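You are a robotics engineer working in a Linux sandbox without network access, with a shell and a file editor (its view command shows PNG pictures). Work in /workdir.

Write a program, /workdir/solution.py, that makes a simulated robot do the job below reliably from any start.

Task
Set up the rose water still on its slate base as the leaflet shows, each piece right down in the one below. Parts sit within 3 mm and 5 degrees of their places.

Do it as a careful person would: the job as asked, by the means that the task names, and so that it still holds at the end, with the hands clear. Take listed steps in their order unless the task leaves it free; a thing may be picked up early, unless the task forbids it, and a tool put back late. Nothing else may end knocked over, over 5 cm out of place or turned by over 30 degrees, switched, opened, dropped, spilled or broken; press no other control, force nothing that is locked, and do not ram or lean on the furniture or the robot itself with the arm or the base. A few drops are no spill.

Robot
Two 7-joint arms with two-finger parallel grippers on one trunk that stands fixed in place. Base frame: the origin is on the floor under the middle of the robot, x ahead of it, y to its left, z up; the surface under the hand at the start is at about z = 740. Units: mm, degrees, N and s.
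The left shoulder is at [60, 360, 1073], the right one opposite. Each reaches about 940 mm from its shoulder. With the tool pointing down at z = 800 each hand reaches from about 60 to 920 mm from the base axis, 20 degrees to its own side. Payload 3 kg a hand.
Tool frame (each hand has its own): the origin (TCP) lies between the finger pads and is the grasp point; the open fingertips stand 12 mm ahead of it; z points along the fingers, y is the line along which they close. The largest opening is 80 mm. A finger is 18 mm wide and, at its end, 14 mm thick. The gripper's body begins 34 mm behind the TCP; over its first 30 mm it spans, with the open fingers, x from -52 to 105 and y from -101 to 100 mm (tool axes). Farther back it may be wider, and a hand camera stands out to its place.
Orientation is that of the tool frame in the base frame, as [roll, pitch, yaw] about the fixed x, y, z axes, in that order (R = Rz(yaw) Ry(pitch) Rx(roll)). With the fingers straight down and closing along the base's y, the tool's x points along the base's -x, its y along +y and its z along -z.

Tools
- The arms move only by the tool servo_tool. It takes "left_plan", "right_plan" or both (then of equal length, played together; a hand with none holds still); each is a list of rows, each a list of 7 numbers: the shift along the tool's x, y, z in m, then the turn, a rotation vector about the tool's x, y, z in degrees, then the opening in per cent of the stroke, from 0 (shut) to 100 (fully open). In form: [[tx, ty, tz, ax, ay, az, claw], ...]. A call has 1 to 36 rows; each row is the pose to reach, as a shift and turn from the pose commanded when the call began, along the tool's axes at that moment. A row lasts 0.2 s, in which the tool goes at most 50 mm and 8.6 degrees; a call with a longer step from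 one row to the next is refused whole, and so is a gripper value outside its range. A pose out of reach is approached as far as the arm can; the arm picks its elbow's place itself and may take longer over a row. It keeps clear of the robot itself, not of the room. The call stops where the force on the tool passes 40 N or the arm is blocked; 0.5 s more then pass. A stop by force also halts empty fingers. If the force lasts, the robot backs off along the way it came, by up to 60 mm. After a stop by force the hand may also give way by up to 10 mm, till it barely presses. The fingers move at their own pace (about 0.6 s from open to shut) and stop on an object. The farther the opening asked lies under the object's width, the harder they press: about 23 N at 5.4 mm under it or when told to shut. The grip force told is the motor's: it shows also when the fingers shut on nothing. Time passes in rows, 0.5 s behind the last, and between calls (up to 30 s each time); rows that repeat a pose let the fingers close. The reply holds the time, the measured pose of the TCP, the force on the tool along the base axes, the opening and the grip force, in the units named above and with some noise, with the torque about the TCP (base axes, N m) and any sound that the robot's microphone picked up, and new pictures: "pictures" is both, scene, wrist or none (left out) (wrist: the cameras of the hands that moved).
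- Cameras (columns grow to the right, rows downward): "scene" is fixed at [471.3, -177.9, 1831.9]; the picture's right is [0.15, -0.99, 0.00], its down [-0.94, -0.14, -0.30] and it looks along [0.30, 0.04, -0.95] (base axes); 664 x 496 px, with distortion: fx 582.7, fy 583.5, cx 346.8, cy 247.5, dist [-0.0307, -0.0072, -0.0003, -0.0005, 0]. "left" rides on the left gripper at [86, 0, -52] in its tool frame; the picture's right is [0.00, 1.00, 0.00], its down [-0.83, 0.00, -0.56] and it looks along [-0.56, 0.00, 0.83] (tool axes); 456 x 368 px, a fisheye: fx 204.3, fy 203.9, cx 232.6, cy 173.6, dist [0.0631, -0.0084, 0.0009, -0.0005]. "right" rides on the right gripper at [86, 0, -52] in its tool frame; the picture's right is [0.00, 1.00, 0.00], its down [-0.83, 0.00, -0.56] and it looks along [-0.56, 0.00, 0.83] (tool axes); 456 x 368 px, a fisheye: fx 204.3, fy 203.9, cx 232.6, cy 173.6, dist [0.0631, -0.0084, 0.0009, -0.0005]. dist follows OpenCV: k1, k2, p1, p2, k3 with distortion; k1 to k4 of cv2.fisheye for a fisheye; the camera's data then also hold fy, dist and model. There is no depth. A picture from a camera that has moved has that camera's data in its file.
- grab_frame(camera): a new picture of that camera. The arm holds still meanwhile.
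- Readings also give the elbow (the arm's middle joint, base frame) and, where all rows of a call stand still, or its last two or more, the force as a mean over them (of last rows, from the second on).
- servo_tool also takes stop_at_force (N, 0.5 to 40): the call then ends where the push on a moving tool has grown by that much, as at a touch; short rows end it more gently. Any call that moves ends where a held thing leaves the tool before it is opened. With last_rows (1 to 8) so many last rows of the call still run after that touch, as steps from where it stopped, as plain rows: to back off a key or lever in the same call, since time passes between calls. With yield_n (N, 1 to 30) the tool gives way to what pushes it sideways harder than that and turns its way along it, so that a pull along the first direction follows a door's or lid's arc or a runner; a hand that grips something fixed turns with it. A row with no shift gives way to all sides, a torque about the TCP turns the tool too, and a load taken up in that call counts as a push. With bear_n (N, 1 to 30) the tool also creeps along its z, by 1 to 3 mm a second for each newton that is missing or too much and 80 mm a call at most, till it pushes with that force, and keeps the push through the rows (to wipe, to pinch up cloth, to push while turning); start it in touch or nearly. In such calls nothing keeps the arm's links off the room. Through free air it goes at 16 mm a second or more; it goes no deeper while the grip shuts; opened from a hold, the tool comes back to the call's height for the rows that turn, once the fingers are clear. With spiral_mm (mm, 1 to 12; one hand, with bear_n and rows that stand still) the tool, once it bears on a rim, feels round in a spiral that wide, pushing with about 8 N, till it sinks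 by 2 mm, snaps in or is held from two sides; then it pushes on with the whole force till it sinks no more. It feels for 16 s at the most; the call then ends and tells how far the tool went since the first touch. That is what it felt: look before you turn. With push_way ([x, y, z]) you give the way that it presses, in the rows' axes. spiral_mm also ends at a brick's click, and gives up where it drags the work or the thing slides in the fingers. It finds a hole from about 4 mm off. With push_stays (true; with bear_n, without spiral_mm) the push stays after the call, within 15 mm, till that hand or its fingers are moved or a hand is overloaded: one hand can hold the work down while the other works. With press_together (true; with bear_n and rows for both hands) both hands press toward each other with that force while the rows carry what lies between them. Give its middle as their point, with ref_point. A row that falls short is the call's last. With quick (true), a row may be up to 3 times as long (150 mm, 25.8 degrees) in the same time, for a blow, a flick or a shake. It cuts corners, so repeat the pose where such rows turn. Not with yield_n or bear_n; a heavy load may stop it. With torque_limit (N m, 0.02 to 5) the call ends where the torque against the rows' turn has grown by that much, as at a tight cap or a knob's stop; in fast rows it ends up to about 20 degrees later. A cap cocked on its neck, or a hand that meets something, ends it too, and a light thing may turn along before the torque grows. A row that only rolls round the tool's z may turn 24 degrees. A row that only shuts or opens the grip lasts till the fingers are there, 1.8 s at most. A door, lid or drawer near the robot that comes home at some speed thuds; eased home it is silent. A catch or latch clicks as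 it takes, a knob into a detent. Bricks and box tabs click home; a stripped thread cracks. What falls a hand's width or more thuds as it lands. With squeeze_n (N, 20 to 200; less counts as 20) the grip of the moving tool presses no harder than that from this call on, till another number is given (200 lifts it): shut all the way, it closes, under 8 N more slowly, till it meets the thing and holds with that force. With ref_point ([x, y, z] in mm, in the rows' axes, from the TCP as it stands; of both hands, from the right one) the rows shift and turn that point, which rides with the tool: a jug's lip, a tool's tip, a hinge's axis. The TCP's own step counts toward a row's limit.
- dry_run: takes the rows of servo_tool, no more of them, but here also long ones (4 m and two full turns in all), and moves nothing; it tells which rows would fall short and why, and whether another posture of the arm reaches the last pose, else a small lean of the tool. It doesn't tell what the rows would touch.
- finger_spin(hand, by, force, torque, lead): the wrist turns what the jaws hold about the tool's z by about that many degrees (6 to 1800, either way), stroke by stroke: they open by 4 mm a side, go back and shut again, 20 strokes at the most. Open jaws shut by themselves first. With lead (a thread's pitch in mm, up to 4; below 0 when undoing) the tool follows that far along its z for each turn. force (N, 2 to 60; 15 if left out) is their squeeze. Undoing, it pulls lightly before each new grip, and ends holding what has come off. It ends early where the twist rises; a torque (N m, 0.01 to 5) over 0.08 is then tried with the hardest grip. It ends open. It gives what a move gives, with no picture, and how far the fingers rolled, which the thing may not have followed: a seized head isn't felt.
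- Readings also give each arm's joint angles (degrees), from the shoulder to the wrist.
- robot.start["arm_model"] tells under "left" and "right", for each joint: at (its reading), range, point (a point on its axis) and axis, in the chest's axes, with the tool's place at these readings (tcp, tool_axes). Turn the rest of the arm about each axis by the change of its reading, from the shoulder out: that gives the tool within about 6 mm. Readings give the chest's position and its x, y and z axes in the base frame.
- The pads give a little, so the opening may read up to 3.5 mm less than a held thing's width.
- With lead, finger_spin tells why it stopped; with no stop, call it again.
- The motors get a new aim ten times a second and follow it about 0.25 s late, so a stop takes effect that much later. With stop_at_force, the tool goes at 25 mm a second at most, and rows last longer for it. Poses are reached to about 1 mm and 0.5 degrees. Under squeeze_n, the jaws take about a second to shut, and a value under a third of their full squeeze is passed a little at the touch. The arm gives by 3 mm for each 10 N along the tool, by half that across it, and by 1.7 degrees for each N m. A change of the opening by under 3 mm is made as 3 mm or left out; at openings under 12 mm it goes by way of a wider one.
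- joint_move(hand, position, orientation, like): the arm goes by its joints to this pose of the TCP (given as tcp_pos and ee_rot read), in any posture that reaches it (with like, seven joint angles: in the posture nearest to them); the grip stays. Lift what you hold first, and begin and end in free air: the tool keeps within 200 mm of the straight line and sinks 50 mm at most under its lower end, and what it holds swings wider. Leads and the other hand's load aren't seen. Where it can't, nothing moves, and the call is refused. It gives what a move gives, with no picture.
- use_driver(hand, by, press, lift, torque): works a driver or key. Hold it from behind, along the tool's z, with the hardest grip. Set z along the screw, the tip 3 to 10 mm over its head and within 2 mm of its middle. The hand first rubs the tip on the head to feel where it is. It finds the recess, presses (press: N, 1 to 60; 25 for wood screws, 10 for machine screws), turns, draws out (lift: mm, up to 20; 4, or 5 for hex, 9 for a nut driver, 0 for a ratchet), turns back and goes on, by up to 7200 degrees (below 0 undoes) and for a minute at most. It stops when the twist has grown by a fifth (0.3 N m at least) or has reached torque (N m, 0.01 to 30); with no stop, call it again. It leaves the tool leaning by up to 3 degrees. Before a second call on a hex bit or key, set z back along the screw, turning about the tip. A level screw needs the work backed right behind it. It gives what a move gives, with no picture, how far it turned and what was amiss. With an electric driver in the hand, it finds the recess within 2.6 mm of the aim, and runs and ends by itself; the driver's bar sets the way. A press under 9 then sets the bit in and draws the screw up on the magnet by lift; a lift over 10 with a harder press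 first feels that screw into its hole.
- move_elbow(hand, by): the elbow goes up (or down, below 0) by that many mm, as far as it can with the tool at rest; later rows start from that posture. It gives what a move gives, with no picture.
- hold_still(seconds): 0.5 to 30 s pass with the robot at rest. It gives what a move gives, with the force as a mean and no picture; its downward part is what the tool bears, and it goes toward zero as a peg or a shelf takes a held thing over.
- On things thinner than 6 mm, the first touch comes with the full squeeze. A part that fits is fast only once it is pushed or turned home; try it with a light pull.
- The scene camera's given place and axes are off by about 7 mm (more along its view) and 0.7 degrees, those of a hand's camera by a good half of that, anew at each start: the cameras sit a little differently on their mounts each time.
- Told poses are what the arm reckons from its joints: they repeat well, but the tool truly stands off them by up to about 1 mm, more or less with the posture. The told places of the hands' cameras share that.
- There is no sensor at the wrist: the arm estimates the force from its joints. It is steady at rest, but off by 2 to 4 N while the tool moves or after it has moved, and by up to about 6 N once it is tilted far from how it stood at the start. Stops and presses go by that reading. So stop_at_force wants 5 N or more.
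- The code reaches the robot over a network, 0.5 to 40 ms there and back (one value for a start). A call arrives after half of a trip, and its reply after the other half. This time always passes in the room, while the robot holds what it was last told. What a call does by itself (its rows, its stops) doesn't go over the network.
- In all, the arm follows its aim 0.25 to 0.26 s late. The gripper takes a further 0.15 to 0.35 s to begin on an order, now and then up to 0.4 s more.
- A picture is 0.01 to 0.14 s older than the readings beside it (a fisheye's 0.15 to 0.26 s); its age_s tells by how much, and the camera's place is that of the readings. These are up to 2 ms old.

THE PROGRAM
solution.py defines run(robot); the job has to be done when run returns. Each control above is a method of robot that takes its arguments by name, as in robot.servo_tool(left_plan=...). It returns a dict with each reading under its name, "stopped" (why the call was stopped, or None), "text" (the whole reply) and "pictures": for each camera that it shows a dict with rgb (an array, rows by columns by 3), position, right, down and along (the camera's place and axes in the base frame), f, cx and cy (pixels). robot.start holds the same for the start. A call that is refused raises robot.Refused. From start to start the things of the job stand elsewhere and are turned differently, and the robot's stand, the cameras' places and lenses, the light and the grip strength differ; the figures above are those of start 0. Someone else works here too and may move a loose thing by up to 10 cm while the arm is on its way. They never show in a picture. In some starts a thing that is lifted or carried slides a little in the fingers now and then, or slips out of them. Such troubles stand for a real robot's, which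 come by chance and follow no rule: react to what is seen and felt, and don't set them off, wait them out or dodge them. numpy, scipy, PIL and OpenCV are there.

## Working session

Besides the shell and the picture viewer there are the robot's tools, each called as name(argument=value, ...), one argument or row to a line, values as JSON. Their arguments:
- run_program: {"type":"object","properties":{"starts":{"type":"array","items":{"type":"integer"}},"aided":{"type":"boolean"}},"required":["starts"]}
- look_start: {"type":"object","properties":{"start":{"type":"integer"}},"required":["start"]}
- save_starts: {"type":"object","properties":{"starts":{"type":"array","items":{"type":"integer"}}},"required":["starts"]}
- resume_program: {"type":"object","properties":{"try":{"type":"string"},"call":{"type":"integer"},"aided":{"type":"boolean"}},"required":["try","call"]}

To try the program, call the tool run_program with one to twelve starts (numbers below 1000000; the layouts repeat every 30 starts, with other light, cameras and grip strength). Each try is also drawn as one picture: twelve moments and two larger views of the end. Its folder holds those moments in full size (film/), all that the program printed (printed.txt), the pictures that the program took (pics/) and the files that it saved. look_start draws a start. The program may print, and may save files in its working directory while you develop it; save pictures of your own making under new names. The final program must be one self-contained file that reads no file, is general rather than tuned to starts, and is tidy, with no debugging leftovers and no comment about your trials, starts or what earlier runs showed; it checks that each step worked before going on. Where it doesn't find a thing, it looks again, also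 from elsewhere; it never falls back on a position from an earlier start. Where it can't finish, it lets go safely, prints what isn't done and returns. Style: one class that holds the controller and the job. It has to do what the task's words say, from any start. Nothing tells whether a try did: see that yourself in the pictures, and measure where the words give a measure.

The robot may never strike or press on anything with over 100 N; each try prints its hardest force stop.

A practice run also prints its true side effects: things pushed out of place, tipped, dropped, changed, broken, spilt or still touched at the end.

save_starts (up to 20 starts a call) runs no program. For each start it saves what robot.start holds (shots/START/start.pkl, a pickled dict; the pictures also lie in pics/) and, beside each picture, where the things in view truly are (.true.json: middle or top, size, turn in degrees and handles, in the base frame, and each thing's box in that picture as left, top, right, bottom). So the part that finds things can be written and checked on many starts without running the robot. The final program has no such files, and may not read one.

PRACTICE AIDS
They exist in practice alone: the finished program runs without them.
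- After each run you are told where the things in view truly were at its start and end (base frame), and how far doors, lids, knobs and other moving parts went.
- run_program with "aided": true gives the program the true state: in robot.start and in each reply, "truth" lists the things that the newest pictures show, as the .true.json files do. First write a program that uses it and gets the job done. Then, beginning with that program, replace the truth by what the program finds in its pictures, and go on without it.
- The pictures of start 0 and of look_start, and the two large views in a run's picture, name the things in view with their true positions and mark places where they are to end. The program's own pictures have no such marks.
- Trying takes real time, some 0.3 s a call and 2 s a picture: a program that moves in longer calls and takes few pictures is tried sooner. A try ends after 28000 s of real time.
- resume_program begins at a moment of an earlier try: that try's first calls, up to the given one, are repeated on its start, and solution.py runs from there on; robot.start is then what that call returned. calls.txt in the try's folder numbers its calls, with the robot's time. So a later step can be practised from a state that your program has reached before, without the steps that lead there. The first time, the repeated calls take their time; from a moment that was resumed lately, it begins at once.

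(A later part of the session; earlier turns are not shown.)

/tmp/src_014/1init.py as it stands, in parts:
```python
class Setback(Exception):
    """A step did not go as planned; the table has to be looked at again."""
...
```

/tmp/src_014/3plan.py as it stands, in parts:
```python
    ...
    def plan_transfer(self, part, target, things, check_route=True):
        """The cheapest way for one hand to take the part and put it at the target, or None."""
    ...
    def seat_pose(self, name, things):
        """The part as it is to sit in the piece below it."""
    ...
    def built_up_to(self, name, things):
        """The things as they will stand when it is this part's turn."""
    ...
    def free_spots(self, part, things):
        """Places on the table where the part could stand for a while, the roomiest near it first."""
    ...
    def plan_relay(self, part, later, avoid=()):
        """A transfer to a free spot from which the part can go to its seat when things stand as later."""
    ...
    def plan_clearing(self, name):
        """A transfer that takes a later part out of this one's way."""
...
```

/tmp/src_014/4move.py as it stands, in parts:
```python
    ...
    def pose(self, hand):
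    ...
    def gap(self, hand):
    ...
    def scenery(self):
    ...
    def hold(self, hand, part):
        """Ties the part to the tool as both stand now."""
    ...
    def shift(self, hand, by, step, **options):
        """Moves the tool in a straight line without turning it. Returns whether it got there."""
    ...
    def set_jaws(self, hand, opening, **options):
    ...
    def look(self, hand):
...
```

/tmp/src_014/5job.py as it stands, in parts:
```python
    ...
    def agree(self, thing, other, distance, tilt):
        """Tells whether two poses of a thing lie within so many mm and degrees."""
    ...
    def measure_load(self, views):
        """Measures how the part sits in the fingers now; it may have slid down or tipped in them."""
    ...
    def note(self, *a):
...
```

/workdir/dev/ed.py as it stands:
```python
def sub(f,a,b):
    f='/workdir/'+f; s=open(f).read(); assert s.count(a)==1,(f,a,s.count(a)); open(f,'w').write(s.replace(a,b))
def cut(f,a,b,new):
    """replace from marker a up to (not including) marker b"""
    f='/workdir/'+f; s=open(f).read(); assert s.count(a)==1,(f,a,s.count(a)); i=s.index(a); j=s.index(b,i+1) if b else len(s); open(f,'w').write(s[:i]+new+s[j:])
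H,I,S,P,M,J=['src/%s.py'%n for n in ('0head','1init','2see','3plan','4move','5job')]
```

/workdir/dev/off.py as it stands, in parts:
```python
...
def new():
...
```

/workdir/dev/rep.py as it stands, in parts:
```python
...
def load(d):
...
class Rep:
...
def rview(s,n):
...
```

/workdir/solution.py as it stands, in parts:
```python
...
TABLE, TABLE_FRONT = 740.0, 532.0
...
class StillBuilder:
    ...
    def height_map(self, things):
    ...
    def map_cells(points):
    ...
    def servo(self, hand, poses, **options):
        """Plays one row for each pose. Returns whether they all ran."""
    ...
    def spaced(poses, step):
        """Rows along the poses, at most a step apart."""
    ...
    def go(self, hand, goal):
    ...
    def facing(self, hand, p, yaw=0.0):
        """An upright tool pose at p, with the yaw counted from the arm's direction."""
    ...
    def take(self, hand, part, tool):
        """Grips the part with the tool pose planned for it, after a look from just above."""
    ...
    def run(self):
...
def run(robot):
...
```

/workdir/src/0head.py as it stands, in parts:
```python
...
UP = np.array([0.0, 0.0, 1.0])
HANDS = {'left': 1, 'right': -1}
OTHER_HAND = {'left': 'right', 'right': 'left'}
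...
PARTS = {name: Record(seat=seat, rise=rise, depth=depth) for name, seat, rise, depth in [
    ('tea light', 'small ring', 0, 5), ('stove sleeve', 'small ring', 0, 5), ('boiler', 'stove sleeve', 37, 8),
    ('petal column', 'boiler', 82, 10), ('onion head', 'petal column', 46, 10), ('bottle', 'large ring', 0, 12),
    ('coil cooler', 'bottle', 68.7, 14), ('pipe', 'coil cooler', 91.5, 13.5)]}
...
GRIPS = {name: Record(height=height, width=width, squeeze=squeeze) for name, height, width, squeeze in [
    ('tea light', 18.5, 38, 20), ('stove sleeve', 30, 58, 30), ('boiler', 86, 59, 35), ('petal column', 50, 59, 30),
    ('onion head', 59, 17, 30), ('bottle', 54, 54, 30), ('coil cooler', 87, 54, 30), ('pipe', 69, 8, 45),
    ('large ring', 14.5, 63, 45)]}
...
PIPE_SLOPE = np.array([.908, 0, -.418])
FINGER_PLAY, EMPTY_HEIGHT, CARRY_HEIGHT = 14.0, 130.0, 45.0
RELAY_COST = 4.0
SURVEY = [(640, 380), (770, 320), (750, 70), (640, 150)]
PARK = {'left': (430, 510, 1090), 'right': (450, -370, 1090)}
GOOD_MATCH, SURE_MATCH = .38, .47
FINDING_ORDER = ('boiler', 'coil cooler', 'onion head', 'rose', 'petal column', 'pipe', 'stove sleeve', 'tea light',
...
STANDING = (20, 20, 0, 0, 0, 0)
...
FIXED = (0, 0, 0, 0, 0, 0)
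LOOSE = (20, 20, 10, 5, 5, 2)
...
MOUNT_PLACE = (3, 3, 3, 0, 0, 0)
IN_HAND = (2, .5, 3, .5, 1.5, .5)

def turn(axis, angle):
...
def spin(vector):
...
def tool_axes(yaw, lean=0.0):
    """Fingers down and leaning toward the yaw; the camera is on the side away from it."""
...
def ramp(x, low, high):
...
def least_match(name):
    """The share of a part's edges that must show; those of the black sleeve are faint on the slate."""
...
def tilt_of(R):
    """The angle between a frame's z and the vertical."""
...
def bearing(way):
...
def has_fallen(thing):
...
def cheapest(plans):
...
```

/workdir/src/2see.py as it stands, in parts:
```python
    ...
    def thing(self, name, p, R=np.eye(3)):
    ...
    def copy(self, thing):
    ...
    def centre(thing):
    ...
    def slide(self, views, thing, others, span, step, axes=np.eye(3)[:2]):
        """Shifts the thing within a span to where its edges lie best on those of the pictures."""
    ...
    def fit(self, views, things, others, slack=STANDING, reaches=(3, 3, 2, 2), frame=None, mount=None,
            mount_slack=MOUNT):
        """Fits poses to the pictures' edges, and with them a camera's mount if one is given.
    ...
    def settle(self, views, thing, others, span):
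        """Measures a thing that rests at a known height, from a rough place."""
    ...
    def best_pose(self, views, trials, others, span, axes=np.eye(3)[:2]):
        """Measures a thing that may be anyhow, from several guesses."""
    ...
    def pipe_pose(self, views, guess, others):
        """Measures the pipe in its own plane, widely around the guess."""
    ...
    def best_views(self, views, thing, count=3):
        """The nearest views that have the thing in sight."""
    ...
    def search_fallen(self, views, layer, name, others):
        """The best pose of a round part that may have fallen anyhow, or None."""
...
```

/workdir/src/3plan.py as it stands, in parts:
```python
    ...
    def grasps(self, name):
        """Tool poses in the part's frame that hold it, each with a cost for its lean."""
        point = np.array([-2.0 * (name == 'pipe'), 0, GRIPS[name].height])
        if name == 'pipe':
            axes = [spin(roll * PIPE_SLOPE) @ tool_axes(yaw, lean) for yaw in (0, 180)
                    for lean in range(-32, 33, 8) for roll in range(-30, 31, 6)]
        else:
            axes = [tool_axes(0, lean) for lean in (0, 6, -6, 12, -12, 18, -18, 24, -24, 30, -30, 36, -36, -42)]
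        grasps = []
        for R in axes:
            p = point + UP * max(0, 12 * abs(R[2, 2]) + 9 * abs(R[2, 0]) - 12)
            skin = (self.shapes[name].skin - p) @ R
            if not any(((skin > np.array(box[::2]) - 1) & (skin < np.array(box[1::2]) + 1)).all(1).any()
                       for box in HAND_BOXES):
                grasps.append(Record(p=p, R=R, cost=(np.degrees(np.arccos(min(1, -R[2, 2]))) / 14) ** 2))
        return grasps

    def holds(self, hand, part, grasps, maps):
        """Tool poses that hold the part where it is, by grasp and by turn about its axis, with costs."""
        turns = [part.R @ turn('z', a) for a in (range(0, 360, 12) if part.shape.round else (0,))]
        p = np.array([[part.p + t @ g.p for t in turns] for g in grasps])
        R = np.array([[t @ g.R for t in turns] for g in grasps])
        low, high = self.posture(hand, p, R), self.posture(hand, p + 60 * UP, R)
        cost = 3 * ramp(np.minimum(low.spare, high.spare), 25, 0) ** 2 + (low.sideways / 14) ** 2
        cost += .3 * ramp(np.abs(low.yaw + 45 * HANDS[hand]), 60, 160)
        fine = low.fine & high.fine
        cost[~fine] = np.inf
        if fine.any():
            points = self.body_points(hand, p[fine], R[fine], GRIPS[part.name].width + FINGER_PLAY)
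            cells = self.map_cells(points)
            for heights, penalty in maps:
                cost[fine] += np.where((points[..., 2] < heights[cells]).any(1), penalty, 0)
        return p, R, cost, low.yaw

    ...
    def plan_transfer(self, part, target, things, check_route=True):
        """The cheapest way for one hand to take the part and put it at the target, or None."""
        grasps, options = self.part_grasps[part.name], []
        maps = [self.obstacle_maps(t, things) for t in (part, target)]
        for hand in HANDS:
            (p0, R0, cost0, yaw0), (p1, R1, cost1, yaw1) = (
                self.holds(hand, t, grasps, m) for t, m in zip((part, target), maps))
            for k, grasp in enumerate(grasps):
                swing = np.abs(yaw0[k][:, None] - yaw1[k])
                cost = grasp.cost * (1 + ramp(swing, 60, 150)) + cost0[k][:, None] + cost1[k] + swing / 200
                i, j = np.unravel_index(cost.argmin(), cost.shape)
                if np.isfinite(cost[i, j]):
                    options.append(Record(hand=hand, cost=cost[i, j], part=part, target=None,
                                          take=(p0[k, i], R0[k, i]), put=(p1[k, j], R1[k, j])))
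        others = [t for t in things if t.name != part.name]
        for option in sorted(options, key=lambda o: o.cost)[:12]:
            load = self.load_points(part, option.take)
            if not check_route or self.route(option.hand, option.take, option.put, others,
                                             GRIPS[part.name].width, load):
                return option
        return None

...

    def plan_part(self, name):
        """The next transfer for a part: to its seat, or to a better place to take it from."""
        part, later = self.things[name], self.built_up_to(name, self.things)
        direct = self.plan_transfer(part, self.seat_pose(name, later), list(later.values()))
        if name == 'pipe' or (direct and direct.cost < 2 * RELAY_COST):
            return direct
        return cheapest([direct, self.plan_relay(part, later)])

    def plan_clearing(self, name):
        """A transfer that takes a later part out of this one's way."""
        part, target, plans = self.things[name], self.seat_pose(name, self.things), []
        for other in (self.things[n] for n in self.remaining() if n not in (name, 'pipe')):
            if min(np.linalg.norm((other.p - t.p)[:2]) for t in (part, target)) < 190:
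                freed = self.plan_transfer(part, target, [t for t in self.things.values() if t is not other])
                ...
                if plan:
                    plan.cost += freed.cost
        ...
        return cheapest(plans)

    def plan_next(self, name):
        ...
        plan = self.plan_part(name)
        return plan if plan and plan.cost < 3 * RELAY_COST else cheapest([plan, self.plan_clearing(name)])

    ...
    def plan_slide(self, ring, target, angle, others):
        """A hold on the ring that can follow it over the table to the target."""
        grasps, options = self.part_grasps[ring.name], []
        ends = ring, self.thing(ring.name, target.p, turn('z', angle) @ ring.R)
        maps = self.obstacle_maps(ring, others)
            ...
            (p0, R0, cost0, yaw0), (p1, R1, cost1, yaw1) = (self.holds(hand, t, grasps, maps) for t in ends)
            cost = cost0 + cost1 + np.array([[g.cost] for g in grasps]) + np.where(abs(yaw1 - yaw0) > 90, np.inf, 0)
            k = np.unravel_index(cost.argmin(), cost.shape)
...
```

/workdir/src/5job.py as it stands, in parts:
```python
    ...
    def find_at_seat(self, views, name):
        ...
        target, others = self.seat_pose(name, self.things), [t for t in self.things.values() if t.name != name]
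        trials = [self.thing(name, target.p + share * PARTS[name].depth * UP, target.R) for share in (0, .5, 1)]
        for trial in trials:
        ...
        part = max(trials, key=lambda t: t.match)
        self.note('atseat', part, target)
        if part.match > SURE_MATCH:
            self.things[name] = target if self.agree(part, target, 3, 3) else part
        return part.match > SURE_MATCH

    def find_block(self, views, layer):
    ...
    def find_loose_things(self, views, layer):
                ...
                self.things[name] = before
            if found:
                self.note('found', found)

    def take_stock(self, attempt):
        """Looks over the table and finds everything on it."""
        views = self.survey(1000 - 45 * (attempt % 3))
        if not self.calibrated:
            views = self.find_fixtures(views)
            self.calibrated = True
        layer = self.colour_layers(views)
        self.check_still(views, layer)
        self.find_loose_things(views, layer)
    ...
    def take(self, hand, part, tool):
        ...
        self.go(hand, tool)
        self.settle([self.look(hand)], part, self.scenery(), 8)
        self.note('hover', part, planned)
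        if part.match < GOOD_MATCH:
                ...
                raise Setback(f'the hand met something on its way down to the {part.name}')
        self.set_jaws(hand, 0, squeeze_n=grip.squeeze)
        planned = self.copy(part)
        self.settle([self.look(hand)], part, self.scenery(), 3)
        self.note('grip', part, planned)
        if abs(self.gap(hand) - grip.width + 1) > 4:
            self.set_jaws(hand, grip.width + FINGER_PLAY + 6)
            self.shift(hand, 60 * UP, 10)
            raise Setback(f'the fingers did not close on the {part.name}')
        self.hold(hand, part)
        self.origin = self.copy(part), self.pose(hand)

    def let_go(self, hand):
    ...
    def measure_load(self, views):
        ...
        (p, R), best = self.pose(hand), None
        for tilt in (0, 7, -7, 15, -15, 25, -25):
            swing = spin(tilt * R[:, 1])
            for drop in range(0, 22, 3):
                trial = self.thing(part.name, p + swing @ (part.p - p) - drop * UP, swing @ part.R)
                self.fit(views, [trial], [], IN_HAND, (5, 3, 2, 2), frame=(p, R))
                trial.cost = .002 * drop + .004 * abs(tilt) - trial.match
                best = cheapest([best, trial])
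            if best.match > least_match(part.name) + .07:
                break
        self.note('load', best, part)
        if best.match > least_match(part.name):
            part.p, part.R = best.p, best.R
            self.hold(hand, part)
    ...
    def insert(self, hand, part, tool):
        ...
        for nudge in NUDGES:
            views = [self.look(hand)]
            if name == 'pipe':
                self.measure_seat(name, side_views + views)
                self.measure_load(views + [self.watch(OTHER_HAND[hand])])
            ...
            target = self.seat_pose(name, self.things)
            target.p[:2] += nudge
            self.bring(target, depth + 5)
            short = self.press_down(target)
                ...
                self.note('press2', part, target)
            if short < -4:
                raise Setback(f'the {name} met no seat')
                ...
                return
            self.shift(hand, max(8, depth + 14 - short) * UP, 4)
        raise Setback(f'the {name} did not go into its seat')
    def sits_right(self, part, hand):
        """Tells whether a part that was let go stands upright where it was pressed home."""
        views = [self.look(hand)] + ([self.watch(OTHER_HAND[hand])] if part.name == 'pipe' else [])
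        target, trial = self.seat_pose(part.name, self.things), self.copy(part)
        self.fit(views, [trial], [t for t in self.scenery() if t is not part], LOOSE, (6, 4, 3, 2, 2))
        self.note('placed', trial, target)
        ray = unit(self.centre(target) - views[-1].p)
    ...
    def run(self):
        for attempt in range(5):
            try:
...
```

View /tmp/a.png

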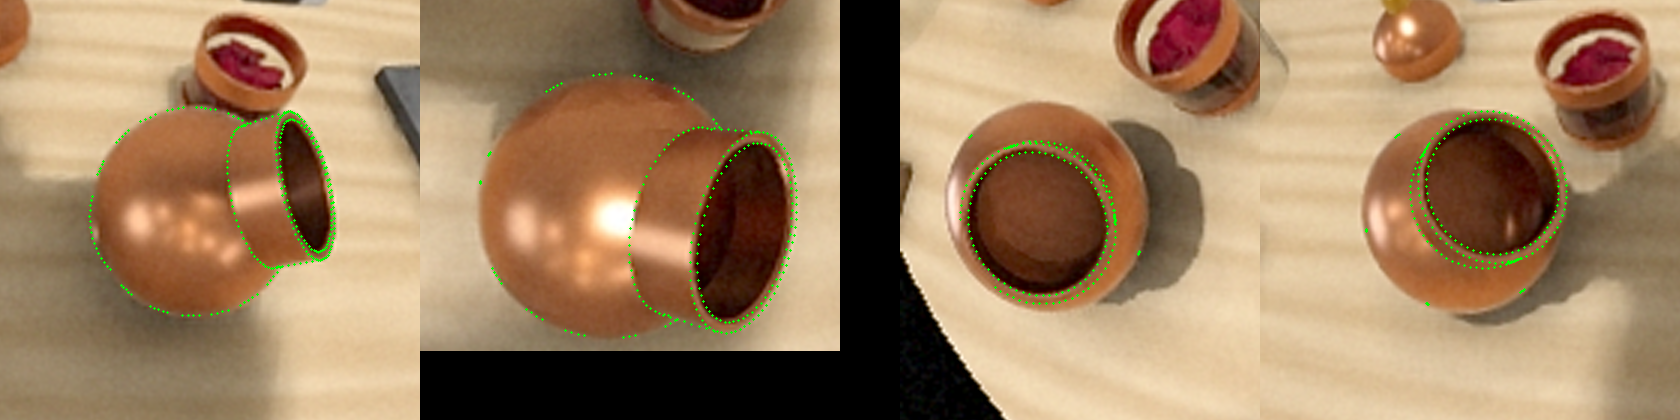

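```bash
cd /workdir/dev; cat > e2.py <<'E'
from ed import *
# ---- grasps and holds
cut(P,'        """Tool poses in the part\'s frame that hold it','        grasps = []\n','''        """Tool poses in the part's frame that hold it, each with its lean from the part's axis."""
        point = np.array([-2.0 * (name == 'pipe'), 0, GRIPS[name].height])
        if name == 'pipe':
            axes = [spin(roll * PIPE_SLOPE) @ tool_axes(yaw, lean) for yaw in (0, 180)
                    for lean in range(-32, 33, 8) for roll in range(-30, 31, 6)]
        else:
            axes = [tool_axes(0, lean) for lean in sorted(range(-96, 97, 6), key=abs)]
''')
sub(P,"grasps.append(Record(p=p, R=R, cost=(np.degrees(np.arccos(min(1, -R[2, 2]))) / 14) ** 2))","grasps.append(Record(p=p, R=R, lean=tilt_of(-R)))")
sub(P,"        cost += .3 * ramp(np.abs(low.yaw + 45 * HANDS[hand]), 60, 160)\n","        cost += (tilt_of(-R) / 20) ** 2 + .3 * ramp(np.abs(low.yaw + 45 * HANDS[hand]), 60, 160)\n")
sub(P,"        fine = low.fine & high.fine\n","        fine = low.fine & high.fine & (tilt_of(-R) < STEEPEST)\n")
sub(H,"RELAY_COST = 4.0\n","RELAY_COST = 4.0\nUSUAL_LEAN, STEEPEST = 45.0, 63.0\n")
sub(P,"        grasps, options = self.part_grasps[part.name], []\n","        grasps, options = [g for g in self.part_grasps[part.name] if g.lean < USUAL_LEAN or has_fallen(part)], []\n")
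sub(P,"                cost = grasp.cost * (1 + ramp(swing, 60, 150)) + cost0[k][:, None] + cost1[k] + swing / 200\n",
"""                cost = cost0[k][:, None] + cost1[k] + swing / 200
                if not has_fallen(part):
                    cost += (grasp.lean / 14) ** 2 * ramp(swing, 60, 150)
""")
sub(P,"cost = cost0 + cost1 + np.array([[g.cost] for g in grasps]) + np.where(abs(yaw1 - yaw0) > 90, np.inf, 0)","cost = cost0 + cost1 + np.where(abs(yaw1 - yaw0) > 90, np.inf, 0)")
sub(P,"        grasps, options = self.part_grasps[ring.name], []\n","        grasps, options = [g for g in self.part_grasps[ring.name] if g.lean < USUAL_LEAN], []\n")
cut(P,"    def plan_part(self, name):","    def plan_clearing",'''    def plan_turn(self, part):
        """A transfer that lays a fallen part so that a hand can set it upright from there."""
        things, plans = list(self.things.values()), []
        for spot in self.free_spots(part, things)[:12]:
            for shoulder in self.shoulder.values():
                R = turn('z', bearing(shoulder - spot)) @ turn('y', tilt_of(part.R))
                laid = self.laid(part.name, spot, R)
                second = self.plan_transfer(laid, self.thing(part.name, spot), things)
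                first = second and self.plan_transfer(part, laid, things)
                if first:
                    first.target = laid
                    first.cost += second.cost + np.linalg.norm(spot - part.p) / 200 + RELAY_COST
                    plans.append(first)
        return cheapest(plans)

    def plan_part(self, name):
        """The next transfer for a part: to its seat, or to a better place to take it from."""
        part, later = self.things[name], self.built_up_to(name, self.things)
        if has_fallen(part):
            return self.plan_relay(part, later) or self.plan_turn(part)
        direct = self.plan_transfer(part, self.seat_pose(name, later), list(later.values()))
        if name == 'pipe' or (direct and direct.cost < 2 * RELAY_COST):
            return direct
        return cheapest([direct, self.plan_relay(part, later)])

''')
sub(P,"        return plan if plan and plan.cost < 3 * RELAY_COST else cheapest([plan, self.plan_clearing(name)])",
"""        if plan and (plan.cost < 3 * RELAY_COST or has_fallen(plan.part)):
            return plan
        return cheapest([plan, self.plan_clearing(name)])""")
# ---- stock
sub(J,"""            if found:
                self.note('found', found)
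""","""            if found:
                self.note('found', found)
        for name in (name for name in RESTING_TILTS if name in lost):
            standing = self.things.get(name)
            if not standing or standing.match < SURE_MATCH:
                others = [t for t in self.things.values() if t is not standing]
                fallen = self.search_fallen(views, layer, name, others)
                if fallen and fallen.match > (standing.match + .05 if standing else GOOD_MATCH):
                    self.things[name] = fallen
                    self.note('fallen', fallen)
""")
cut(J,"        trials = [self.thing(name, target.p + share","        self.note('atseat'",'''        views = self.best_views(views, target, 4)
        if name == 'pipe':
            part = self.pipe_pose(views, target, others)
        else:
            trials = [self.thing(name, target.p + share * PARTS[name].depth * UP) for share in (0, .5, 1)]
            part = self.best_pose(views, trials, others, 4)
''')
sub(J,"            self.things[name] = target if self.agree(part, target, 3, 3) else part\n","            self.things[name] = target if self.agree(part, target, 3, 3) else part\n            self.things[name].match = part.match\n")
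# ---- take
sub(J,"        self.settle([self.look(hand)], part, self.scenery(), 8)\n        self.note('hover'","        views = [self.look(hand)]\n        self.settle(views, part, self.scenery(), 8)\n        self.note('hover'")
cut(J,"        self.set_jaws(hand, 0, squeeze_n=grip.squeeze)\n","        if abs(self.gap(hand) - grip.width + 1) > 4:",'''        planned = self.copy(part)
        if part.shape.round and tilt_of(part.R) == 0:
            self.fit(views + [self.look(hand)], [part], self.scenery(), STANDING, (6, 5, 4, 3, 2, 2),
                     mount=self.mount[hand], mount_slack=MOUNT_PLACE)
        self.set_jaws(hand, 0, squeeze_n=grip.squeeze)
        p, R = self.pose(hand)
        part.p = part.p + R[:, 1] * ((p - part.p - part.R[:, 2] * grip.height) @ R[:, 1])
        self.fit([self.look(hand)], [part], self.scenery(), GRIPPED, (4, 3, 2, 2), frame=(p, R))
        self.note('grip', part, planned)
''')
sub(H,"IN_HAND = ","GRIPPED = (.2, .5, .2, .3, .1, .5)\nIN_HAND = ")
cut(J,"        for tilt in (0, 7, -7, 15, -15, 25, -25):","        self.note('load', best, part)",'''        for tilt in (0, 7, -7, 15, -15, 25, -25):
            swing = spin(tilt * R[:, 1])
            for drop in range(0, 22, 3):
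                trial = self.thing(part.name, p + swing @ (part.p - p) - drop * UP, swing @ part.R)
                if part.name == 'pipe':
                    self.slide(views[-1:], trial, [], 12, 1.5, trial.R.T[:1])
                self.fit(views, [trial], [], IN_HAND, (5, 3, 2, 2), frame=(p, R))
                trial.cost = .002 * drop + .004 * abs(tilt) - trial.match
                best = cheapest([best, trial])
            if best.match > (PIPE_MATCH if part.name == 'pipe' else least_match(part.name)) + .07:
                break
''')
sub(H,"GOOD_MATCH, SURE_MATCH = .38, .47","GOOD_MATCH, SURE_MATCH, PIPE_MATCH = .38, .47, .58")
sub(J,"            target.p[:2] += nudge\n","            target.p += turn('z', bearing(-tool[1][:, 0])) @ (*nudge, 0)\n")
cut(J,"            if short < -4:","            self.shift(hand, max(8",'''            if name == 'pipe' and short < 3.5:
                self.measure_load([self.look(hand), self.watch(OTHER_HAND[hand])])
                short = np.linalg.norm(part.p - target.p) if self.agree(part, target, 3.5, 3) else depth / 2
            if short < -4:
                raise Setback(f'the {name} met no seat')
            if short < min(3.5, depth / 2):
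                self.pressed_home.append(name)
                return
''')
cut(J,"        views = [self.look(hand)] + ([self.watch(OTHER","        self.note('placed'",'''        views, others = [self.look(hand)], [t for t in self.scenery() if t is not part]
        target, trial = self.seat_pose(part.name, self.things), self.copy(part)
        if part.name == 'pipe':
            views.append(self.watch(OTHER_HAND[hand]))
            trial = self.pipe_pose(views, part, others)
        else:
            self.fit(views, [trial], others, LOOSE, (6, 4, 3, 2, 2))
''')
sub(J,"        for attempt in range(5):","        for attempt in range(9):")
E
python3 e2.py; cat > d7.py <<'E'
from rep import *
D=pickle.load(open('/tmp/pipes.pkl','rb'))
for d,o in D.items():
    s=new(); s.mount=o['mount']; s.seated=o['seated']; s.things={k:s.thing(*v) for k,v in o['things'].items()}; s.rec=load(d)
    hand,hp,hR=o['held']; part=s.things['pipe']
    def at(n):
        while s.rec[n][0]=='grab_frame': n-=1
        s.reading=s.rec[n][2]
    def watch(n):
        view,still=rview(s,n),[s.things[name] for name in PARTS if name in s.seated]
        view.mount=view.mount.copy(); s.fit([view],still[2:],still,FIXED,(4,3,2,2),mount=view.mount); return view
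    n=o['loads'][0]; at(n); p,R=s.pose(hand)
    for off_ in (0,8,-8):
        part.p,part.R=p+R@hp,R@hR; p0=part.p.copy(); part.p=part.p+off_*part.R[:,0]; s.hold(hand,part)
        res=[]; s.note=lambda tag,a=None,b=None: res.append(a)
        t=time.time(); s.measure_load([rview(s,n-1),watch(n)]); print(d[-7:],off_,'%.1fs'%(time.time()-t),part.p-p0,'%.2f'%res[-1].match)
    n=o['placed']; s.held=None; target=s.seat_pose('pipe',s.things); t=time.time()
    tr=s.pipe_pose([rview(s,n-1),watch(n)],target,[t for t in s.things.values() if t is not part]); print('   end','%.1fs'%(time.time()-t),s.centre(tr)-s.centre(target),'%.1f %.2f'%(tilt_of(tr.R),tr.match))
E
python3 d7.py
```

```text
_start0 0 0.3s [ 6.1   0.27 -0.08] 0.76
_start0 8 0.3s [ 5.73  0.35 -0.41] 0.76
_start0 -8 0.3s [6.15 0.24 0.02] 0.77
   end 0.6s [31.15 -3.05 -7.44] 7.9 0.87
_start2 0 0.3s [-0.28 -0.43  0.52] 0.84
_start2 8 0.3s [-0.18 -0.53  0.45] 0.83
_start2 -8 0.3s [-0.3  -0.39  0.55] 0.84
   end 0.5s [ 0.67 -0.53  0.41] 0.4 0.80
_start3 0 0.3s [0.41 1.17 0.58] 0.80
_start3 8 0.3s [0.43 1.14 0.56] 0.80
_start3 -8 0.3s [0.4 1.2 0.6] 0.80
   end 0.5s [ 0.07 -0.05  0.27] 1.0 0.79
_start4 0 0.3s [0.67 3.1  0.36] 0.81
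_start4 8 0.3s [0.67 3.03 0.33] 0.81
_start4 -8 0.3s [0.67 3.16 0.39] 0.81
   end 0.5s [ 0.49 -0.25  0.4 ] 1.1 0.74
_start5 0 0.3s [-3.66  0.37  1.29] 0.75
_start5 8 0.3s [-3.36  0.54  1.24] 0.75
_start5 -8 0.3s [-3.49  0.43  1.24] 0.75
   end 0.5s [-0.43  0.07  0.75] 1.7 0.87
_start6 0 0.3s [-0.26 -1.84  0.33] 0.72
_start6 8 0.3s [-0.27 -1.9   0.29] 0.72
_start6 -8 0.3s [-0.26 -1.83  0.33] 0.72
   end 0.5s [-0.9  -0.33  0.33] 0.4 0.83
_start9 0 0.3s [-0.07 -1.43  1.03] 0.73
_start9 8 0.3s [-0.01 -1.52  0.91] 0.73
_start9 -8 0.3s [-0.08 -1.41  1.04] 0.73
   end 0.5s [ 0.11 -1.21  0.26] 1.9 0.69
```

```bash
cd /workdir; cat mk.sh; cat > dev/drop.py <<'E'
_DROPS={1:['boiler','coil cooler'],2:['petal column','bottle'],3:['stove sleeve','onion head','boiler'],5:['boiler','bottle','coil cooler'],7:['coil cooler','petal column']}
class _Drop(_Dbg):
    def build(s):
        if not hasattr(s,'_d'):
            s._d=1; rng=np.random.default_rng(int(abs(s.things['slate'].p[1])))
            names=[['boiler','coil cooler'],['petal column','bottle'],['stove sleeve','boiler'],['onion head','coil cooler'],['bottle','boiler']][rng.integers(5)]
            for name in names:
                part=s.things[name]; now=list(s.things.values())
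                heights=s.height_map([t for t in now if t is not part]); room=cv2.distanceTransform(np.uint8(heights<=TABLE),cv2.DIST_L2,5)*2
                spots=[np.array([x,y,TABLE]) for x in range(640,780,20) for y in range(-400,450,20)]
                spots.sort(key=lambda p:-min(110,room[s.map_cells(p)])+np.linalg.norm(p-part.p)/15)
                for spot in spots[:10]:
                    plan=s.plan_transfer(part,s.thing(name,spot),now)
                    if plan: break
                s.take(plan.hand,part,plan.take); s.shift(plan.hand,16*UP,4)
                p,R=s.facing(plan.hand,plan.put[0]+45*UP,rng.uniform(-90,90)); s.go(plan.hand,(p,R))
                p,R=s.pose(plan.hand); p=np.r_[p[:2],plan.put[0][2]+40]
                s.servo(plan.hand,s.spaced([s.pose(plan.hand),(p,R@turn('y',rng.choice([-1,1])*{'stove sleeve':55,'onion head':58,'petal column':50}.get(name,40)))],8))
                s.held=None; s.set_jaws(plan.hand,80); s.shift(plan.hand,80*UP,20); s.note('dropped '+name)
            raise Setback('dropped')
        super().build()
_Dbg=_Drop
E
./mk.sh; cat dev/drop.py >> solution.py; python3 -c "import solution"
```

```text
#!/bin/bash
cd /workdir
if [ "$1" = final ]; then cat src/[0-9]*.py > solution.py; else cat src/[0-8]*.py dev/tail.py > solution.py; fi
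python3 -c "import ast;ast.parse(open('solution.py').read())" && wc -l solution.py
1528 solution.py
```

run_program(
  starts=[8,11,12,13],
  aided=true,
)

```text
start 8: the program ran to its end; ended at 753 s after 368 calls; force stops 0; side effects: still cooler on the floor; picture: runs/015_start8/film.png
truly, at the start (base frame, mm): slate base middle [768.0, -15.0, 754.0], turned -88.0 degrees; tea light middle [735.0, 225.0, 748.0], turned 61.0 degrees; stove sleeve middle [617.0, 143.0, 762.0], turned -54.0 degrees; copper boiler middle [617.0, 283.0, 786.0], turned -126.0 degrees; petal column middle [908.0, 110.0, 768.0], turned -52.0 degrees; onion head middle [780.0, 395.0, 770.0], turned 141.0 degrees; rose water bottle middle [600.0, 31.0, 782.0], turned 101.0 degrees; coil cooler middle [638.0, -163.0, 802.0], turned -95.0 degrees; swan neck pipe middle [749.0, -240.0, 802.0], turned -81.0 degrees; cooler block middle [638.0, -163.0, 753.0], turned -95.0 degrees; pipe rest middle [749.0, -239.0, 777.0], turned -81.0 degrees; name plate middle [660.0, 500.0, 765.0], turned -90.0 degrees; plate block middle [660.0, 500.0, 750.0], turned -90.0 degrees; rose head middle [651.0, 606.0, 788.0], turned -50.0 degrees; glass dome middle [800.0, 555.0, 822.0], turned -90.0 degrees
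truly, at the end (base frame, mm): slate base middle [768.0, -15.0, 754.0], turned -88.0 degrees; stove sleeve middle [767.0, 40.0, 778.0], turned -89.0 degrees; copper boiler middle [768.0, 40.0, 839.0], turned -30.0 degrees; petal column middle [768.0, 40.0, 903.0], turned -68.0 degrees; onion head middle [768.0, 41.0, 951.0], turned 142.0 degrees; rose water bottle middle [772.0, -80.0, 799.0], turned 158.0 degrees; swan neck pipe middle [749.0, -240.0, 802.0], turned -81.0 degrees; rose head middle [651.0, 606.0, 788.0], turned -50.0 degrees; name plate middle [660.0, 501.0, 765.0], turned -90.0 degrees; plate block middle [660.0, 501.0, 750.0], turned -90.0 degrees; rose block middle [650.0, 605.0, 755.0], turned -90.0 degrees; cooler block middle [638.0, -163.0, 753.0], turned -95.0 degrees
Setback: dropped.
Setback: the coil cooler slipped out of the fingers.
Setback: no way was found to move the coil cooler.
Setback: no way was found to move the coil cooler.
Setback: no way was found to move the coil cooler.
Setback: no way was found to move the coil cooler.
Setback: no way was found to move the coil cooler.
Setback: no way was found to move the coil cooler.
Setback: no way was found to move the coil cooler.
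remaining ['coil cooler', 'pipe']

start 11: the program ran to its end; ended at 585 s after 313 calls; force stops 0; side effects: none; picture: runs/015_start11/film.png
truly, at the start (base frame, mm): slate base middle [831.0, 25.0, 754.0], turned -180.0 degrees; tea light middle [752.0, -95.0, 748.0], turned -27.0 degrees; stove sleeve middle [730.0, 140.0, 762.0], turned 83.0 degrees; copper boiler middle [667.0, 250.0, 786.0], turned 107.0 degrees; petal column middle [836.0, 169.0, 768.0], turned -36.0 degrees; onion head middle [785.0, 333.0, 770.0], turned -76.0 degrees; rose water bottle middle [625.0, 14.0, 782.0], turned 34.0 degrees; coil cooler middle [664.0, -325.0, 792.0], turned -147.0 degrees; swan neck pipe middle [750.0, -235.0, 802.0], turned -90.0 degrees; cooler block middle [630.0, -185.0, 753.0], turned -90.0 degrees; pipe rest middle [750.0, -235.0, 777.0], turned -90.0 degrees; name plate middle [660.0, 500.0, 765.0], turned -90.0 degrees; plate block middle [660.0, 500.0, 750.0], turned -90.0 degrees; rose head middle [651.0, 606.0, 788.0], turned -50.0 degrees
truly, at the end (base frame, mm): slate base middle [800.0, 28.0, 754.0], turned -171.0 degrees; stove sleeve middle [855.0, 35.0, 778.0], turned 12.0 degrees; copper boiler middle [855.0, 35.0, 839.0], turned 96.0 degrees; petal column middle [854.0, 34.0, 903.0], turned -28.0 degrees; onion head middle [855.0, 34.0, 951.0], turned -100.0 degrees; rose water bottle middle [735.0, 18.0, 798.0], turned -153.0 degrees; coil cooler middle [736.0, 19.0, 877.0], turned -147.0 degrees; swan neck pipe middle [795.0, 26.0, 966.0], turned -172.0 degrees; name plate middle [660.0, 500.0, 765.0], turned -90.0 degrees; plate block middle [660.0, 500.0, 750.0], turned -90.0 degrees; rose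 block middle [650.0, 605.0, 755.0], turned -90.0 degrees; cooler block middle [630.0, -185.0, 753.0], turned -90.0 degrees
Setback: the fingers did not close on the stove sleeve.
Setback: the small ring is not where it was.
Setback: the bottle slipped out of the fingers.
remaining []

start 12: the program ran to its end; ended at 459 s after 240 calls; force stops 0; side effects: none; picture: runs/015_start12/film.png
truly, at the start (base frame, mm): slate base middle [759.0, 113.0, 754.0], turned -96.0 degrees; tea light middle [620.0, 98.0, 748.0], turned -121.0 degrees; stove sleeve middle [744.0, 318.0, 762.0], turned 8.0 degrees; copper boiler middle [619.0, 276.0, 786.0], turned -1.0 degrees; petal column middle [698.0, 415.0, 768.0], turned 84.0 degrees; onion head middle [833.0, 376.0, 770.0], turned 117.0 degrees; rose water bottle middle [618.0, 12.0, 782.0], turned -140.0 degrees; coil cooler middle [847.0, -192.0, 792.0], turned -61.0 degrees; swan neck pipe middle [734.0, -167.0, 802.0], turned -90.0 degrees; cooler block middle [630.0, -85.0, 753.0], turned -90.0 degrees; pipe rest middle [734.0, -167.0, 777.0], turned -90.0 degrees; name plate middle [660.0, 600.0, 765.0], turned -90.0 degrees; plate block middle [660.0, 600.0, 750.0], turned -90.0 degrees
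truly, at the end (base frame, mm): slate base middle [759.0, 113.0, 754.0], turned -96.0 degrees; stove sleeve middle [765.0, 168.0, 778.0], turned 44.0 degrees; copper boiler middle [764.0, 169.0, 839.0], turned 103.0 degrees; petal column middle [764.0, 170.0, 903.0], turned 81.0 degrees; onion head middle [765.0, 169.0, 951.0], turned 117.0 degrees; rose water bottle middle [752.0, 48.0, 798.0], turned -137.0 degrees; coil cooler middle [753.0, 49.0, 877.0], turned -49.0 degrees; swan neck pipe middle [759.0, 109.0, 966.0], turned -96.0 degrees; name plate middle [660.0, 600.0, 765.0], turned -90.0 degrees; plate block middle [660.0, 600.0, 750.0], turned -90.0 degrees
Setback: the left hand found no way.
Setback: the left hand found no way.
Setback: the left hand found no way.
Setback: the left hand found no way.
Setback: the left hand found no way.
Setback: the hand met something on its way down to the stove sleeve.
remaining []

start 13: the program ran to its end; ended at 637 s after 343 calls; force stops 0; side effects: none; picture: runs/015_start13/film.png
truly, at the start (base frame, mm): slate base middle [783.0, 122.0, 754.0], turned -89.0 degrees; tea light middle [653.0, 361.0, 748.0], turned -85.0 degrees; stove sleeve middle [640.0, 221.0, 762.0], turned 154.0 degrees; copper boiler middle [653.0, 488.0, 786.0], turned -88.0 degrees; petal column middle [939.0, 215.0, 768.0], turned 28.0 degrees; onion head middle [740.0, 343.0, 770.0], turned -54.0 degrees; rose water bottle middle [698.0, -191.0, 782.0], turned -9.0 degrees; coil cooler middle [630.0, 114.0, 792.0], turned -59.0 degrees; swan neck pipe middle [785.0, -137.0, 802.0], turned -86.0 degrees; cooler block middle [630.0, -85.0, 753.0], turned -90.0 degrees; pipe rest middle [785.0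, -136.0, 777.0], turned -86.0 degrees
truly, at the end (base frame, mm): slate base middle [783.0, 122.0, 754.0], turned -89.0 degrees; stove sleeve middle [782.0, 178.0, 778.0], turned 153.0 degrees; copper boiler middle [783.0, 179.0, 839.0], turned -127.0 degrees; petal column middle [783.0, 180.0, 903.0], turned -10.0 degrees; onion head middle [784.0, 179.0, 951.0], turned -54.0 degrees; rose water bottle middle [785.0, 57.0, 798.0], turned 16.0 degrees; coil cooler middle [786.0, 58.0, 877.0], turned -92.0 degrees; swan neck pipe middle [785.0, 118.0, 966.0], turned -89.0 degrees; rose head middle [651.0, 706.0, 788.0], turned -50.0 degrees; name plate middle [660.0, 600.0, 765.0], turned -90.0 degrees; plate block middle [660.0, 600.0, 750.0], turned -90.0 degrees; rose block middle [650.0, 705.0, 755.0], turned -90.0 degrees
Setback: dropped.
Setback: the right hand found no way.
Setback: the right hand found no way.
Setback: the right hand found no way.
Setback: the right hand found no way.
remaining []
```

```bash
cd /workdir; for k in 8 13; do echo == $k; grep -v "there\|watch" runs/015_start$k/log.txt | grep "!!\|call\|plan\|fallen\|found\|cpu" | cut -c1-140; done
```

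```text
== 8
 33/14   48s boiler found  [617.6 285.1 740.0] m0.62 axis [-0.0 -0.0 57.3]
 33/14   48s coil c found  [637.9 -163.2 750.0] m0.65 axis [0.0 -0.0 57.3]
 33/14   48s onion  found  [781.8 397.4 740.0] m0.67 axis [-0.0 -0.0 57.3]
 33/14   48s rose   found  [638.8 604.9 740.0] m0.43 axis [0.0 -0.0 57.3]
 33/14   48s petal  found  [910.6 107.7 740.0] m0.64 axis [-0.0 0.0 57.3]
 33/14   48s pipe   found  [749.0 -240.3 752.0] m0.77 axis [0.0 -0.0 57.3]
 33/14   48s stove  found  [617.6 143.5 740.0] m0.62 axis [-0.0 -0.0 57.3]
 33/14   48s tea li found  [736.1 226.6 740.0] m0.73 axis [0.0 0.0 57.3]
 33/14   48s bottle found  [600.4 31.7 740.0] m0.62 axis [0.0 0.0 57.3]
 33/14   48s glass  found  [801.4 558.0 740.0] m0.68 axis [-0.0 0.0 57.3]
 33/14   48s cooler found  [637.8 -163.4 740.0] m0.65 axis [-0.0 -0.0 57.3]
 44/17   78s !! dropped bottle
 55/20  100s !! dropped boiler
 55/20  100s !! dropped
 73/28  120s boiler found  [601.1 235.1 740.0] m0.72 axis [-0.0 -0.0 57.3]
 73/28  120s rose   found  [655.6 603.3 740.0] m0.33 axis [0.0 0.0 57.3]
 73/28  120s bottle found  [716.3 390.4 740.0] m0.41 axis [-0.0 0.0 57.3]
 73/28  120s bottle fallen [704.6 373.1 767.1] m0.55 axis [32.4 47.2 -1.5]
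 73/28  120s petal  plan   [910.6 107.7 740.0] left lean 36 cost 13.5 yaw -13->-21 [840.0 200.0 740.0]
 88/32  167s tea li plan   [736.1 226.6 740.0] left lean 0 cost 0.9 yaw -144->-144 
105/38  208s stove  plan   [617.6 143.5 740.0] right lean 18 cost 3.0 yaw 70->36 
125/45  245s boiler plan   [601.1 235.1 740.0] left lean -0 cost 0.0 yaw -60->-60 
142/51  275s petal  plan   [840.1 199.9 740.0] left lean 6 cost 0.2 yaw -12->-12 
160/58  304s onion  plan   [781.8 397.4 740.0] left lean 6 cost 2.9 yaw -12->-12 
178/65  334s bottle plan   [704.6 373.1 767.1] left lean -1 cost 26.0 yaw 56->-178 [743.1 381.3 768.4]
191/68  375s bottle plan   [743.6 381.7 768.4] left lean 31 cost 17.7 yaw 2->-13 [600.0 220.0 740.0]
204/71  414s bottle plan   [599.5 219.8 740.0] right lean 6 cost 0.9 yaw 48->48 
223/78  450s coil c plan   [637.9 -163.2 750.0] right lean -0 cost 0.0 yaw 48->48 
   call 231 stopped in row 7 (right hand): the held thing left the tool; the commanded pose is now the measured one
231/81  461s !! the coil cooler slipped out of the fingers
250/89  486s coil c found  [652.7 581.4 740.0] m0.39 axis [0.0 -0.0 57.3]
250/89  486s coil c fallen [959.6 -422.9 750.4] m0.47 axis [35.9 9.4 43.7]
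250/89  486s !! no way was found to move the coil cooler
269/97  534s rose   found  [645.9 608.8 740.0] m0.43 axis [-0.0 0.0 57.3]
269/97  534s !! no way was found to move the coil cooler
289/105  572s rose   found  [657.5 601.2 740.0] m0.36 axis [-0.0 0.0 57.3]
289/105  572s !! no way was found to move the coil cooler
309/113  610s rose   found  [634.7 590.1 740.0] m0.39 axis [0.0 -0.0 57.3]
309/113  610s !! no way was found to move the coil cooler
328/121  646s rose   found  [645.4 607.3 740.0] m0.45 axis [-0.0 0.0 57.3]
328/121  646s !! no way was found to move the coil cooler
347/129  682s rose   found  [657.7 603.6 740.0] m0.33 axis [-0.0 0.0 57.3]
347/129  682s coil c fallen [972.4 -435.3 742.2] m0.49 axis [33.0 10.0 45.7]
347/129  682s !! no way was found to move the coil cooler
367/137  737s rose   found  [635.1 590.4 740.0] m0.40 axis [0.0 -0.0 57.3]
367/137  737s !! no way was found to move the coil cooler
cpu 176 {'left': [-1.07, -3.15, 0.92, -0.73, 0.42, 0.27], 'right': [3.83, 0.25, -10.08, -0.04, -0.19, 0.32]}
== 13
 34/14   50s boiler found  [653.9 489.3 740.0] m0.61 axis [-0.0 0.0 57.3]
 34/14   50s coil c found  [629.4 115.3 740.0] m0.68 axis [0.0 -0.0 57.3]
 34/14   50s onion  found  [742.3 345.0 740.0] m0.64 axis [-0.0 0.0 57.3]
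 34/14   50s rose   found  [637.4 686.4 740.0] m0.51 axis [-0.0 -0.0 57.3]
 34/14   50s petal  found  [940.2 217.2 740.0] m0.61 axis [-0.0 0.0 57.3]
 34/14   50s pipe   found  [787.8 -136.6 752.0] m0.62 axis [-0.0 -0.0 57.3]
 34/14   50s stove  found  [641.3 221.9 740.0] m0.64 axis [0.0 -0.0 57.3]
 34/14   50s tea li found  [655.0 362.6 740.0] m0.79 axis [-0.0 -0.0 57.3]
 34/14   50s bottle found  [699.9 -190.2 740.0] m0.72 axis [-0.0 0.0 57.3]
 34/14   50s glass  found  [800.9 657.5 740.0] m0.58 axis [0.0 0.0 57.3]
 34/14   50s cooler found  [631.4 -84.1 740.0] m0.71 axis [-0.0 -0.0 57.3]
 46/17   78s !! dropped boiler
 59/20  105s !! dropped coil cooler
 59/20  105s !! dropped
 60/20  111s !! the right hand found no way
 61/20  114s !! the right hand found no way
 62/20  116s !! the right hand found no way
 63/20  119s !! the right hand found no way
 84/28  150s boiler found  [684.6 500.1 740.0] m0.60 axis [0.0 0.0 57.3]
 84/28  150s rose   found  [634.6 676.4 740.0] m0.35 axis [-0.0 0.0 57.3]
 84/28  150s coil c fallen [670.9 -348.1 767.0] m0.62 axis [-40.3 40.8 0.5]
 84/28  150s petal  plan   [940.2 217.2 740.0] left lean -42 cost 17.9 yaw -191->-228 [580.0 -200.0 740.0]
 99/32  201s coil c plan   [670.9 -348.1 767.0] right lean -14 cost 22.5 yaw -45->-8 [712.0 -446.9 766.9]
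114/35  249s tea li plan   [655.0 362.6 740.0] left lean -0 cost 0.7 yaw -60->-60 
153/47  311s stove  plan   [641.3 221.9 740.0] left lean -0 cost 0.0 yaw -60->-60 
208/63  393s boiler plan   [684.6 500.1 740.0] left lean -0 cost 0.0 yaw -48->-48 
226/70  423s petal  plan   [579.8 -200.1 740.0] left lean -0 cost 0.0 yaw 12->12 
244/77  455s onion  plan   [742.3 345.0 740.0] left lean 0 cost 0.0 yaw -48->-48 
262/84  484s bottle plan   [699.9 -190.2 740.0] right lean 18 cost 2.1 yaw 24->47 
288/92  526s coil c plan   [712.9 -447.0 766.9] right lean 30 cost 17.7 yaw -8->-11 [600.0 -440.0 740.0]
300/95  562s coil c plan   [600.5 -440.3 740.0] right lean 18 cost 1.9 yaw -0->36 
319/102  596s pipe   plan   [787.8 -136.6 752.0] right lean 28 cost 4.8 yaw 84->84 
cpu 57 {'left': [1.24, 3.99, 0.24, 0.35, 0.06, 0.21], 'right': [-2.33, 3.94, -0.24, -0.18, 0.2, -0.61]}
```

```bash
cd /workdir; for k in 11 12; do echo == $k; grep -v "there\|watch" runs/015_start$k/log.txt | grep -B1 "!!\|call\|fallen" | cut -c1-140; done
```

```text
== 11
 42/17   75s stove  grip   d[-0.4 -0.2 0.0] r[-0.0 0.0 -0.0] m0.05 n112 at[729.3 138.4 740.0] gap 0.0 79.9 F 21 0
 44/17   79s !! the fingers did not close on the stove sleeve
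--
 87/33  176s small  seat   d[3.7 -3.6 0.0] r[-0.0 -0.0 0.0] m0.22 n226
 87/33  176s !! the small ring is not where it was
--
219/81  409s bottle grip   d[0.2 0.5 -0.0] r[-0.1 0.0 -0.0] m0.61 n130 at[622.9 13.7 740.0] gap 53.3 73.4 F 30 0
   call 221 stopped in row 11 (left hand): the held thing left the tool; the commanded pose is now the measured one
221/81  413s !! the bottle slipped out of the fingers
239/89  434s rose   found  [641.3 607.8 740.0] m0.41 axis [0.0 0.0 57.3]
239/89  434s bottle fallen [633.6 266.2 771.1] m0.43 axis [44.0 36.5 -3.4]
== 12
 33/14   50s cooler found  [629.5 -85.6 740.0] m0.72 axis [0.0 0.0 57.3]
 33/14   50s bottle fallen [997.4 660.9 765.8] m0.52 axis [-34.8 -44.2 11.0]
--
 40/17   78s boiler grip   d[0.2 -0.2 0.0] r[0.0 -0.0 0.0] m0.42 n180 at[619.9 276.1 740.0] gap 58.8 80.0 F 27 0
 45/17   90s !! dropped boiler
 46/17   96s !! the left hand found no way
 47/17   99s !! the left hand found no way
 48/17  102s !! the left hand found no way
 49/17  105s !! the left hand found no way
 50/17  107s !! the left hand found no way
--
 61/21  123s bottle found  [646.9 25.2 740.0] m0.51 axis [0.0 0.0 57.3]
 61/21  123s boiler fallen [796.2 301.6 788.5] m0.80 axis [18.8 53.9 -4.7]
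 61/21  123s petal  fallen [964.6 -198.0 769.3] m0.50 axis [-54.3 -10.5 15.0]
--
 82/29  192s stove  hover  d[-1.3 0.7 -0.0] r[-0.0 0.0 -0.0] m0.54 n198
 85/29  202s !! the hand met something on its way down to the stove sleeve
```

```bash
cd /workdir/dev; cat > res.py <<'E'
# res.py RUN CALL [extra code]: dev solution that goes on from the state of a run at a call
from rep import *
import os
d='/workdir/runs/'+sys.argv[1]; n=int(sys.argv[2]); f='/tmp/st_%s_%d.pkl'%(sys.argv[1],n)
if not os.path.exists(f):
    code=open(d+'/solution.py').read(); ns={}; os.chdir('/tmp'); exec(code,ns)
    r=Rep(d,n); r.pics=0; r.log=open('/dev/null','w'); b=ns['_Dbg'](r)
    try: b.run()
    except Stop: pass
    st=dict(mount={h:m.tolist() for h,m in b.mount.items()},table_end=float(b.table_end),seated=list(b.seated),opening=b.opening,shoulder={h:m.tolist() for h,m in b.shoulder.items()},
      things={k:(t.name,t.p.tolist(),t.R.tolist()) for k,t in b.things.items()},pressed=b.pressed_home,shifted=b.slate_shifted)
    pickle.dump(st,open(f,'wb'))
st=pickle.load(open(f,'rb')); st['opening']={h:float(v) for h,v in st['opening'].items()}
os.system('/workdir/mk.sh')
open('/workdir/solution.py','a').write('''
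_ST=%r
class _Res(_Dbg):
    def __init__(s,robot):
        robot.start=dict(robot.start); robot.start.setdefault('chest position',[0,0,1073]); robot.start.setdefault('arm_model',{h:{'point':[[0,0,0]]} for h in HANDS})
        super().__init__(robot); s.mount={h:np.array(m) for h,m in _ST['mount'].items()}; s.shoulder={h:np.array(m) for h,m in _ST['shoulder'].items()}
        s.table_end=_ST['table_end']; s.seated=set(_ST['seated']); s.opening=_ST['opening']; s.pressed_home=_ST['pressed']; s.slate_shifted=_ST['shifted']; s.calibrated=True
        s.things={k:s.thing(n,p,np.array(R)) for k,(n,p,R) in _ST['things'].items()}; s._first=True
    def take_stock(s,a):
        if s._first: s._first=False
        else: super().take_stock(a)
_Dbg=_Res
%s
'''%(st,sys.argv[3] if len(sys.argv)>3 else ''))
E
python3 res.py 015_start8 223 "GRIPS['coil cooler'].height=75"; sed -n '/coil c plan/,/slipped/p' ../runs/015_start8/log.txt; sed -n 222,233p ../runs/015_start8/calls.txt
```

```text
1528 solution.py
Setback: dropped.
223/78  450s coil c plan   [637.9 -163.2 750.0] right lean -0 cost 0.0 yaw 48->48 
225/79  452s coil c hover  d[0.5 0.3 -0.0] r[0.0 -0.0 -0.0] m0.74 n219
229/81  458s coil c grip   d[-0.4 0.2 -0.0] r[-0.0 -0.0 -0.0] m0.61 n192 at[637.9 -162.7 750.0] gap 67.8 53.5 F 0 28
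   call 231 stopped in row 7 (right hand): the held thing left the tool; the commanded pose is now the measured one
231/81  461s !! the coil cooler slipped out of the fingers
222 449.9 s servo_tool
223 450.0 s grab_frame
224 452.1 s servo_tool
225 452.2 s grab_frame
226 455.5 s servo_tool
227 455.6 s grab_frame
228 457.5 s servo_tool
229 457.5 s grab_frame
230 459.3 s servo_tool
231 461.3 s servo_tool
232 462.8 s servo_tool
233 466.4 s servo_tool
```

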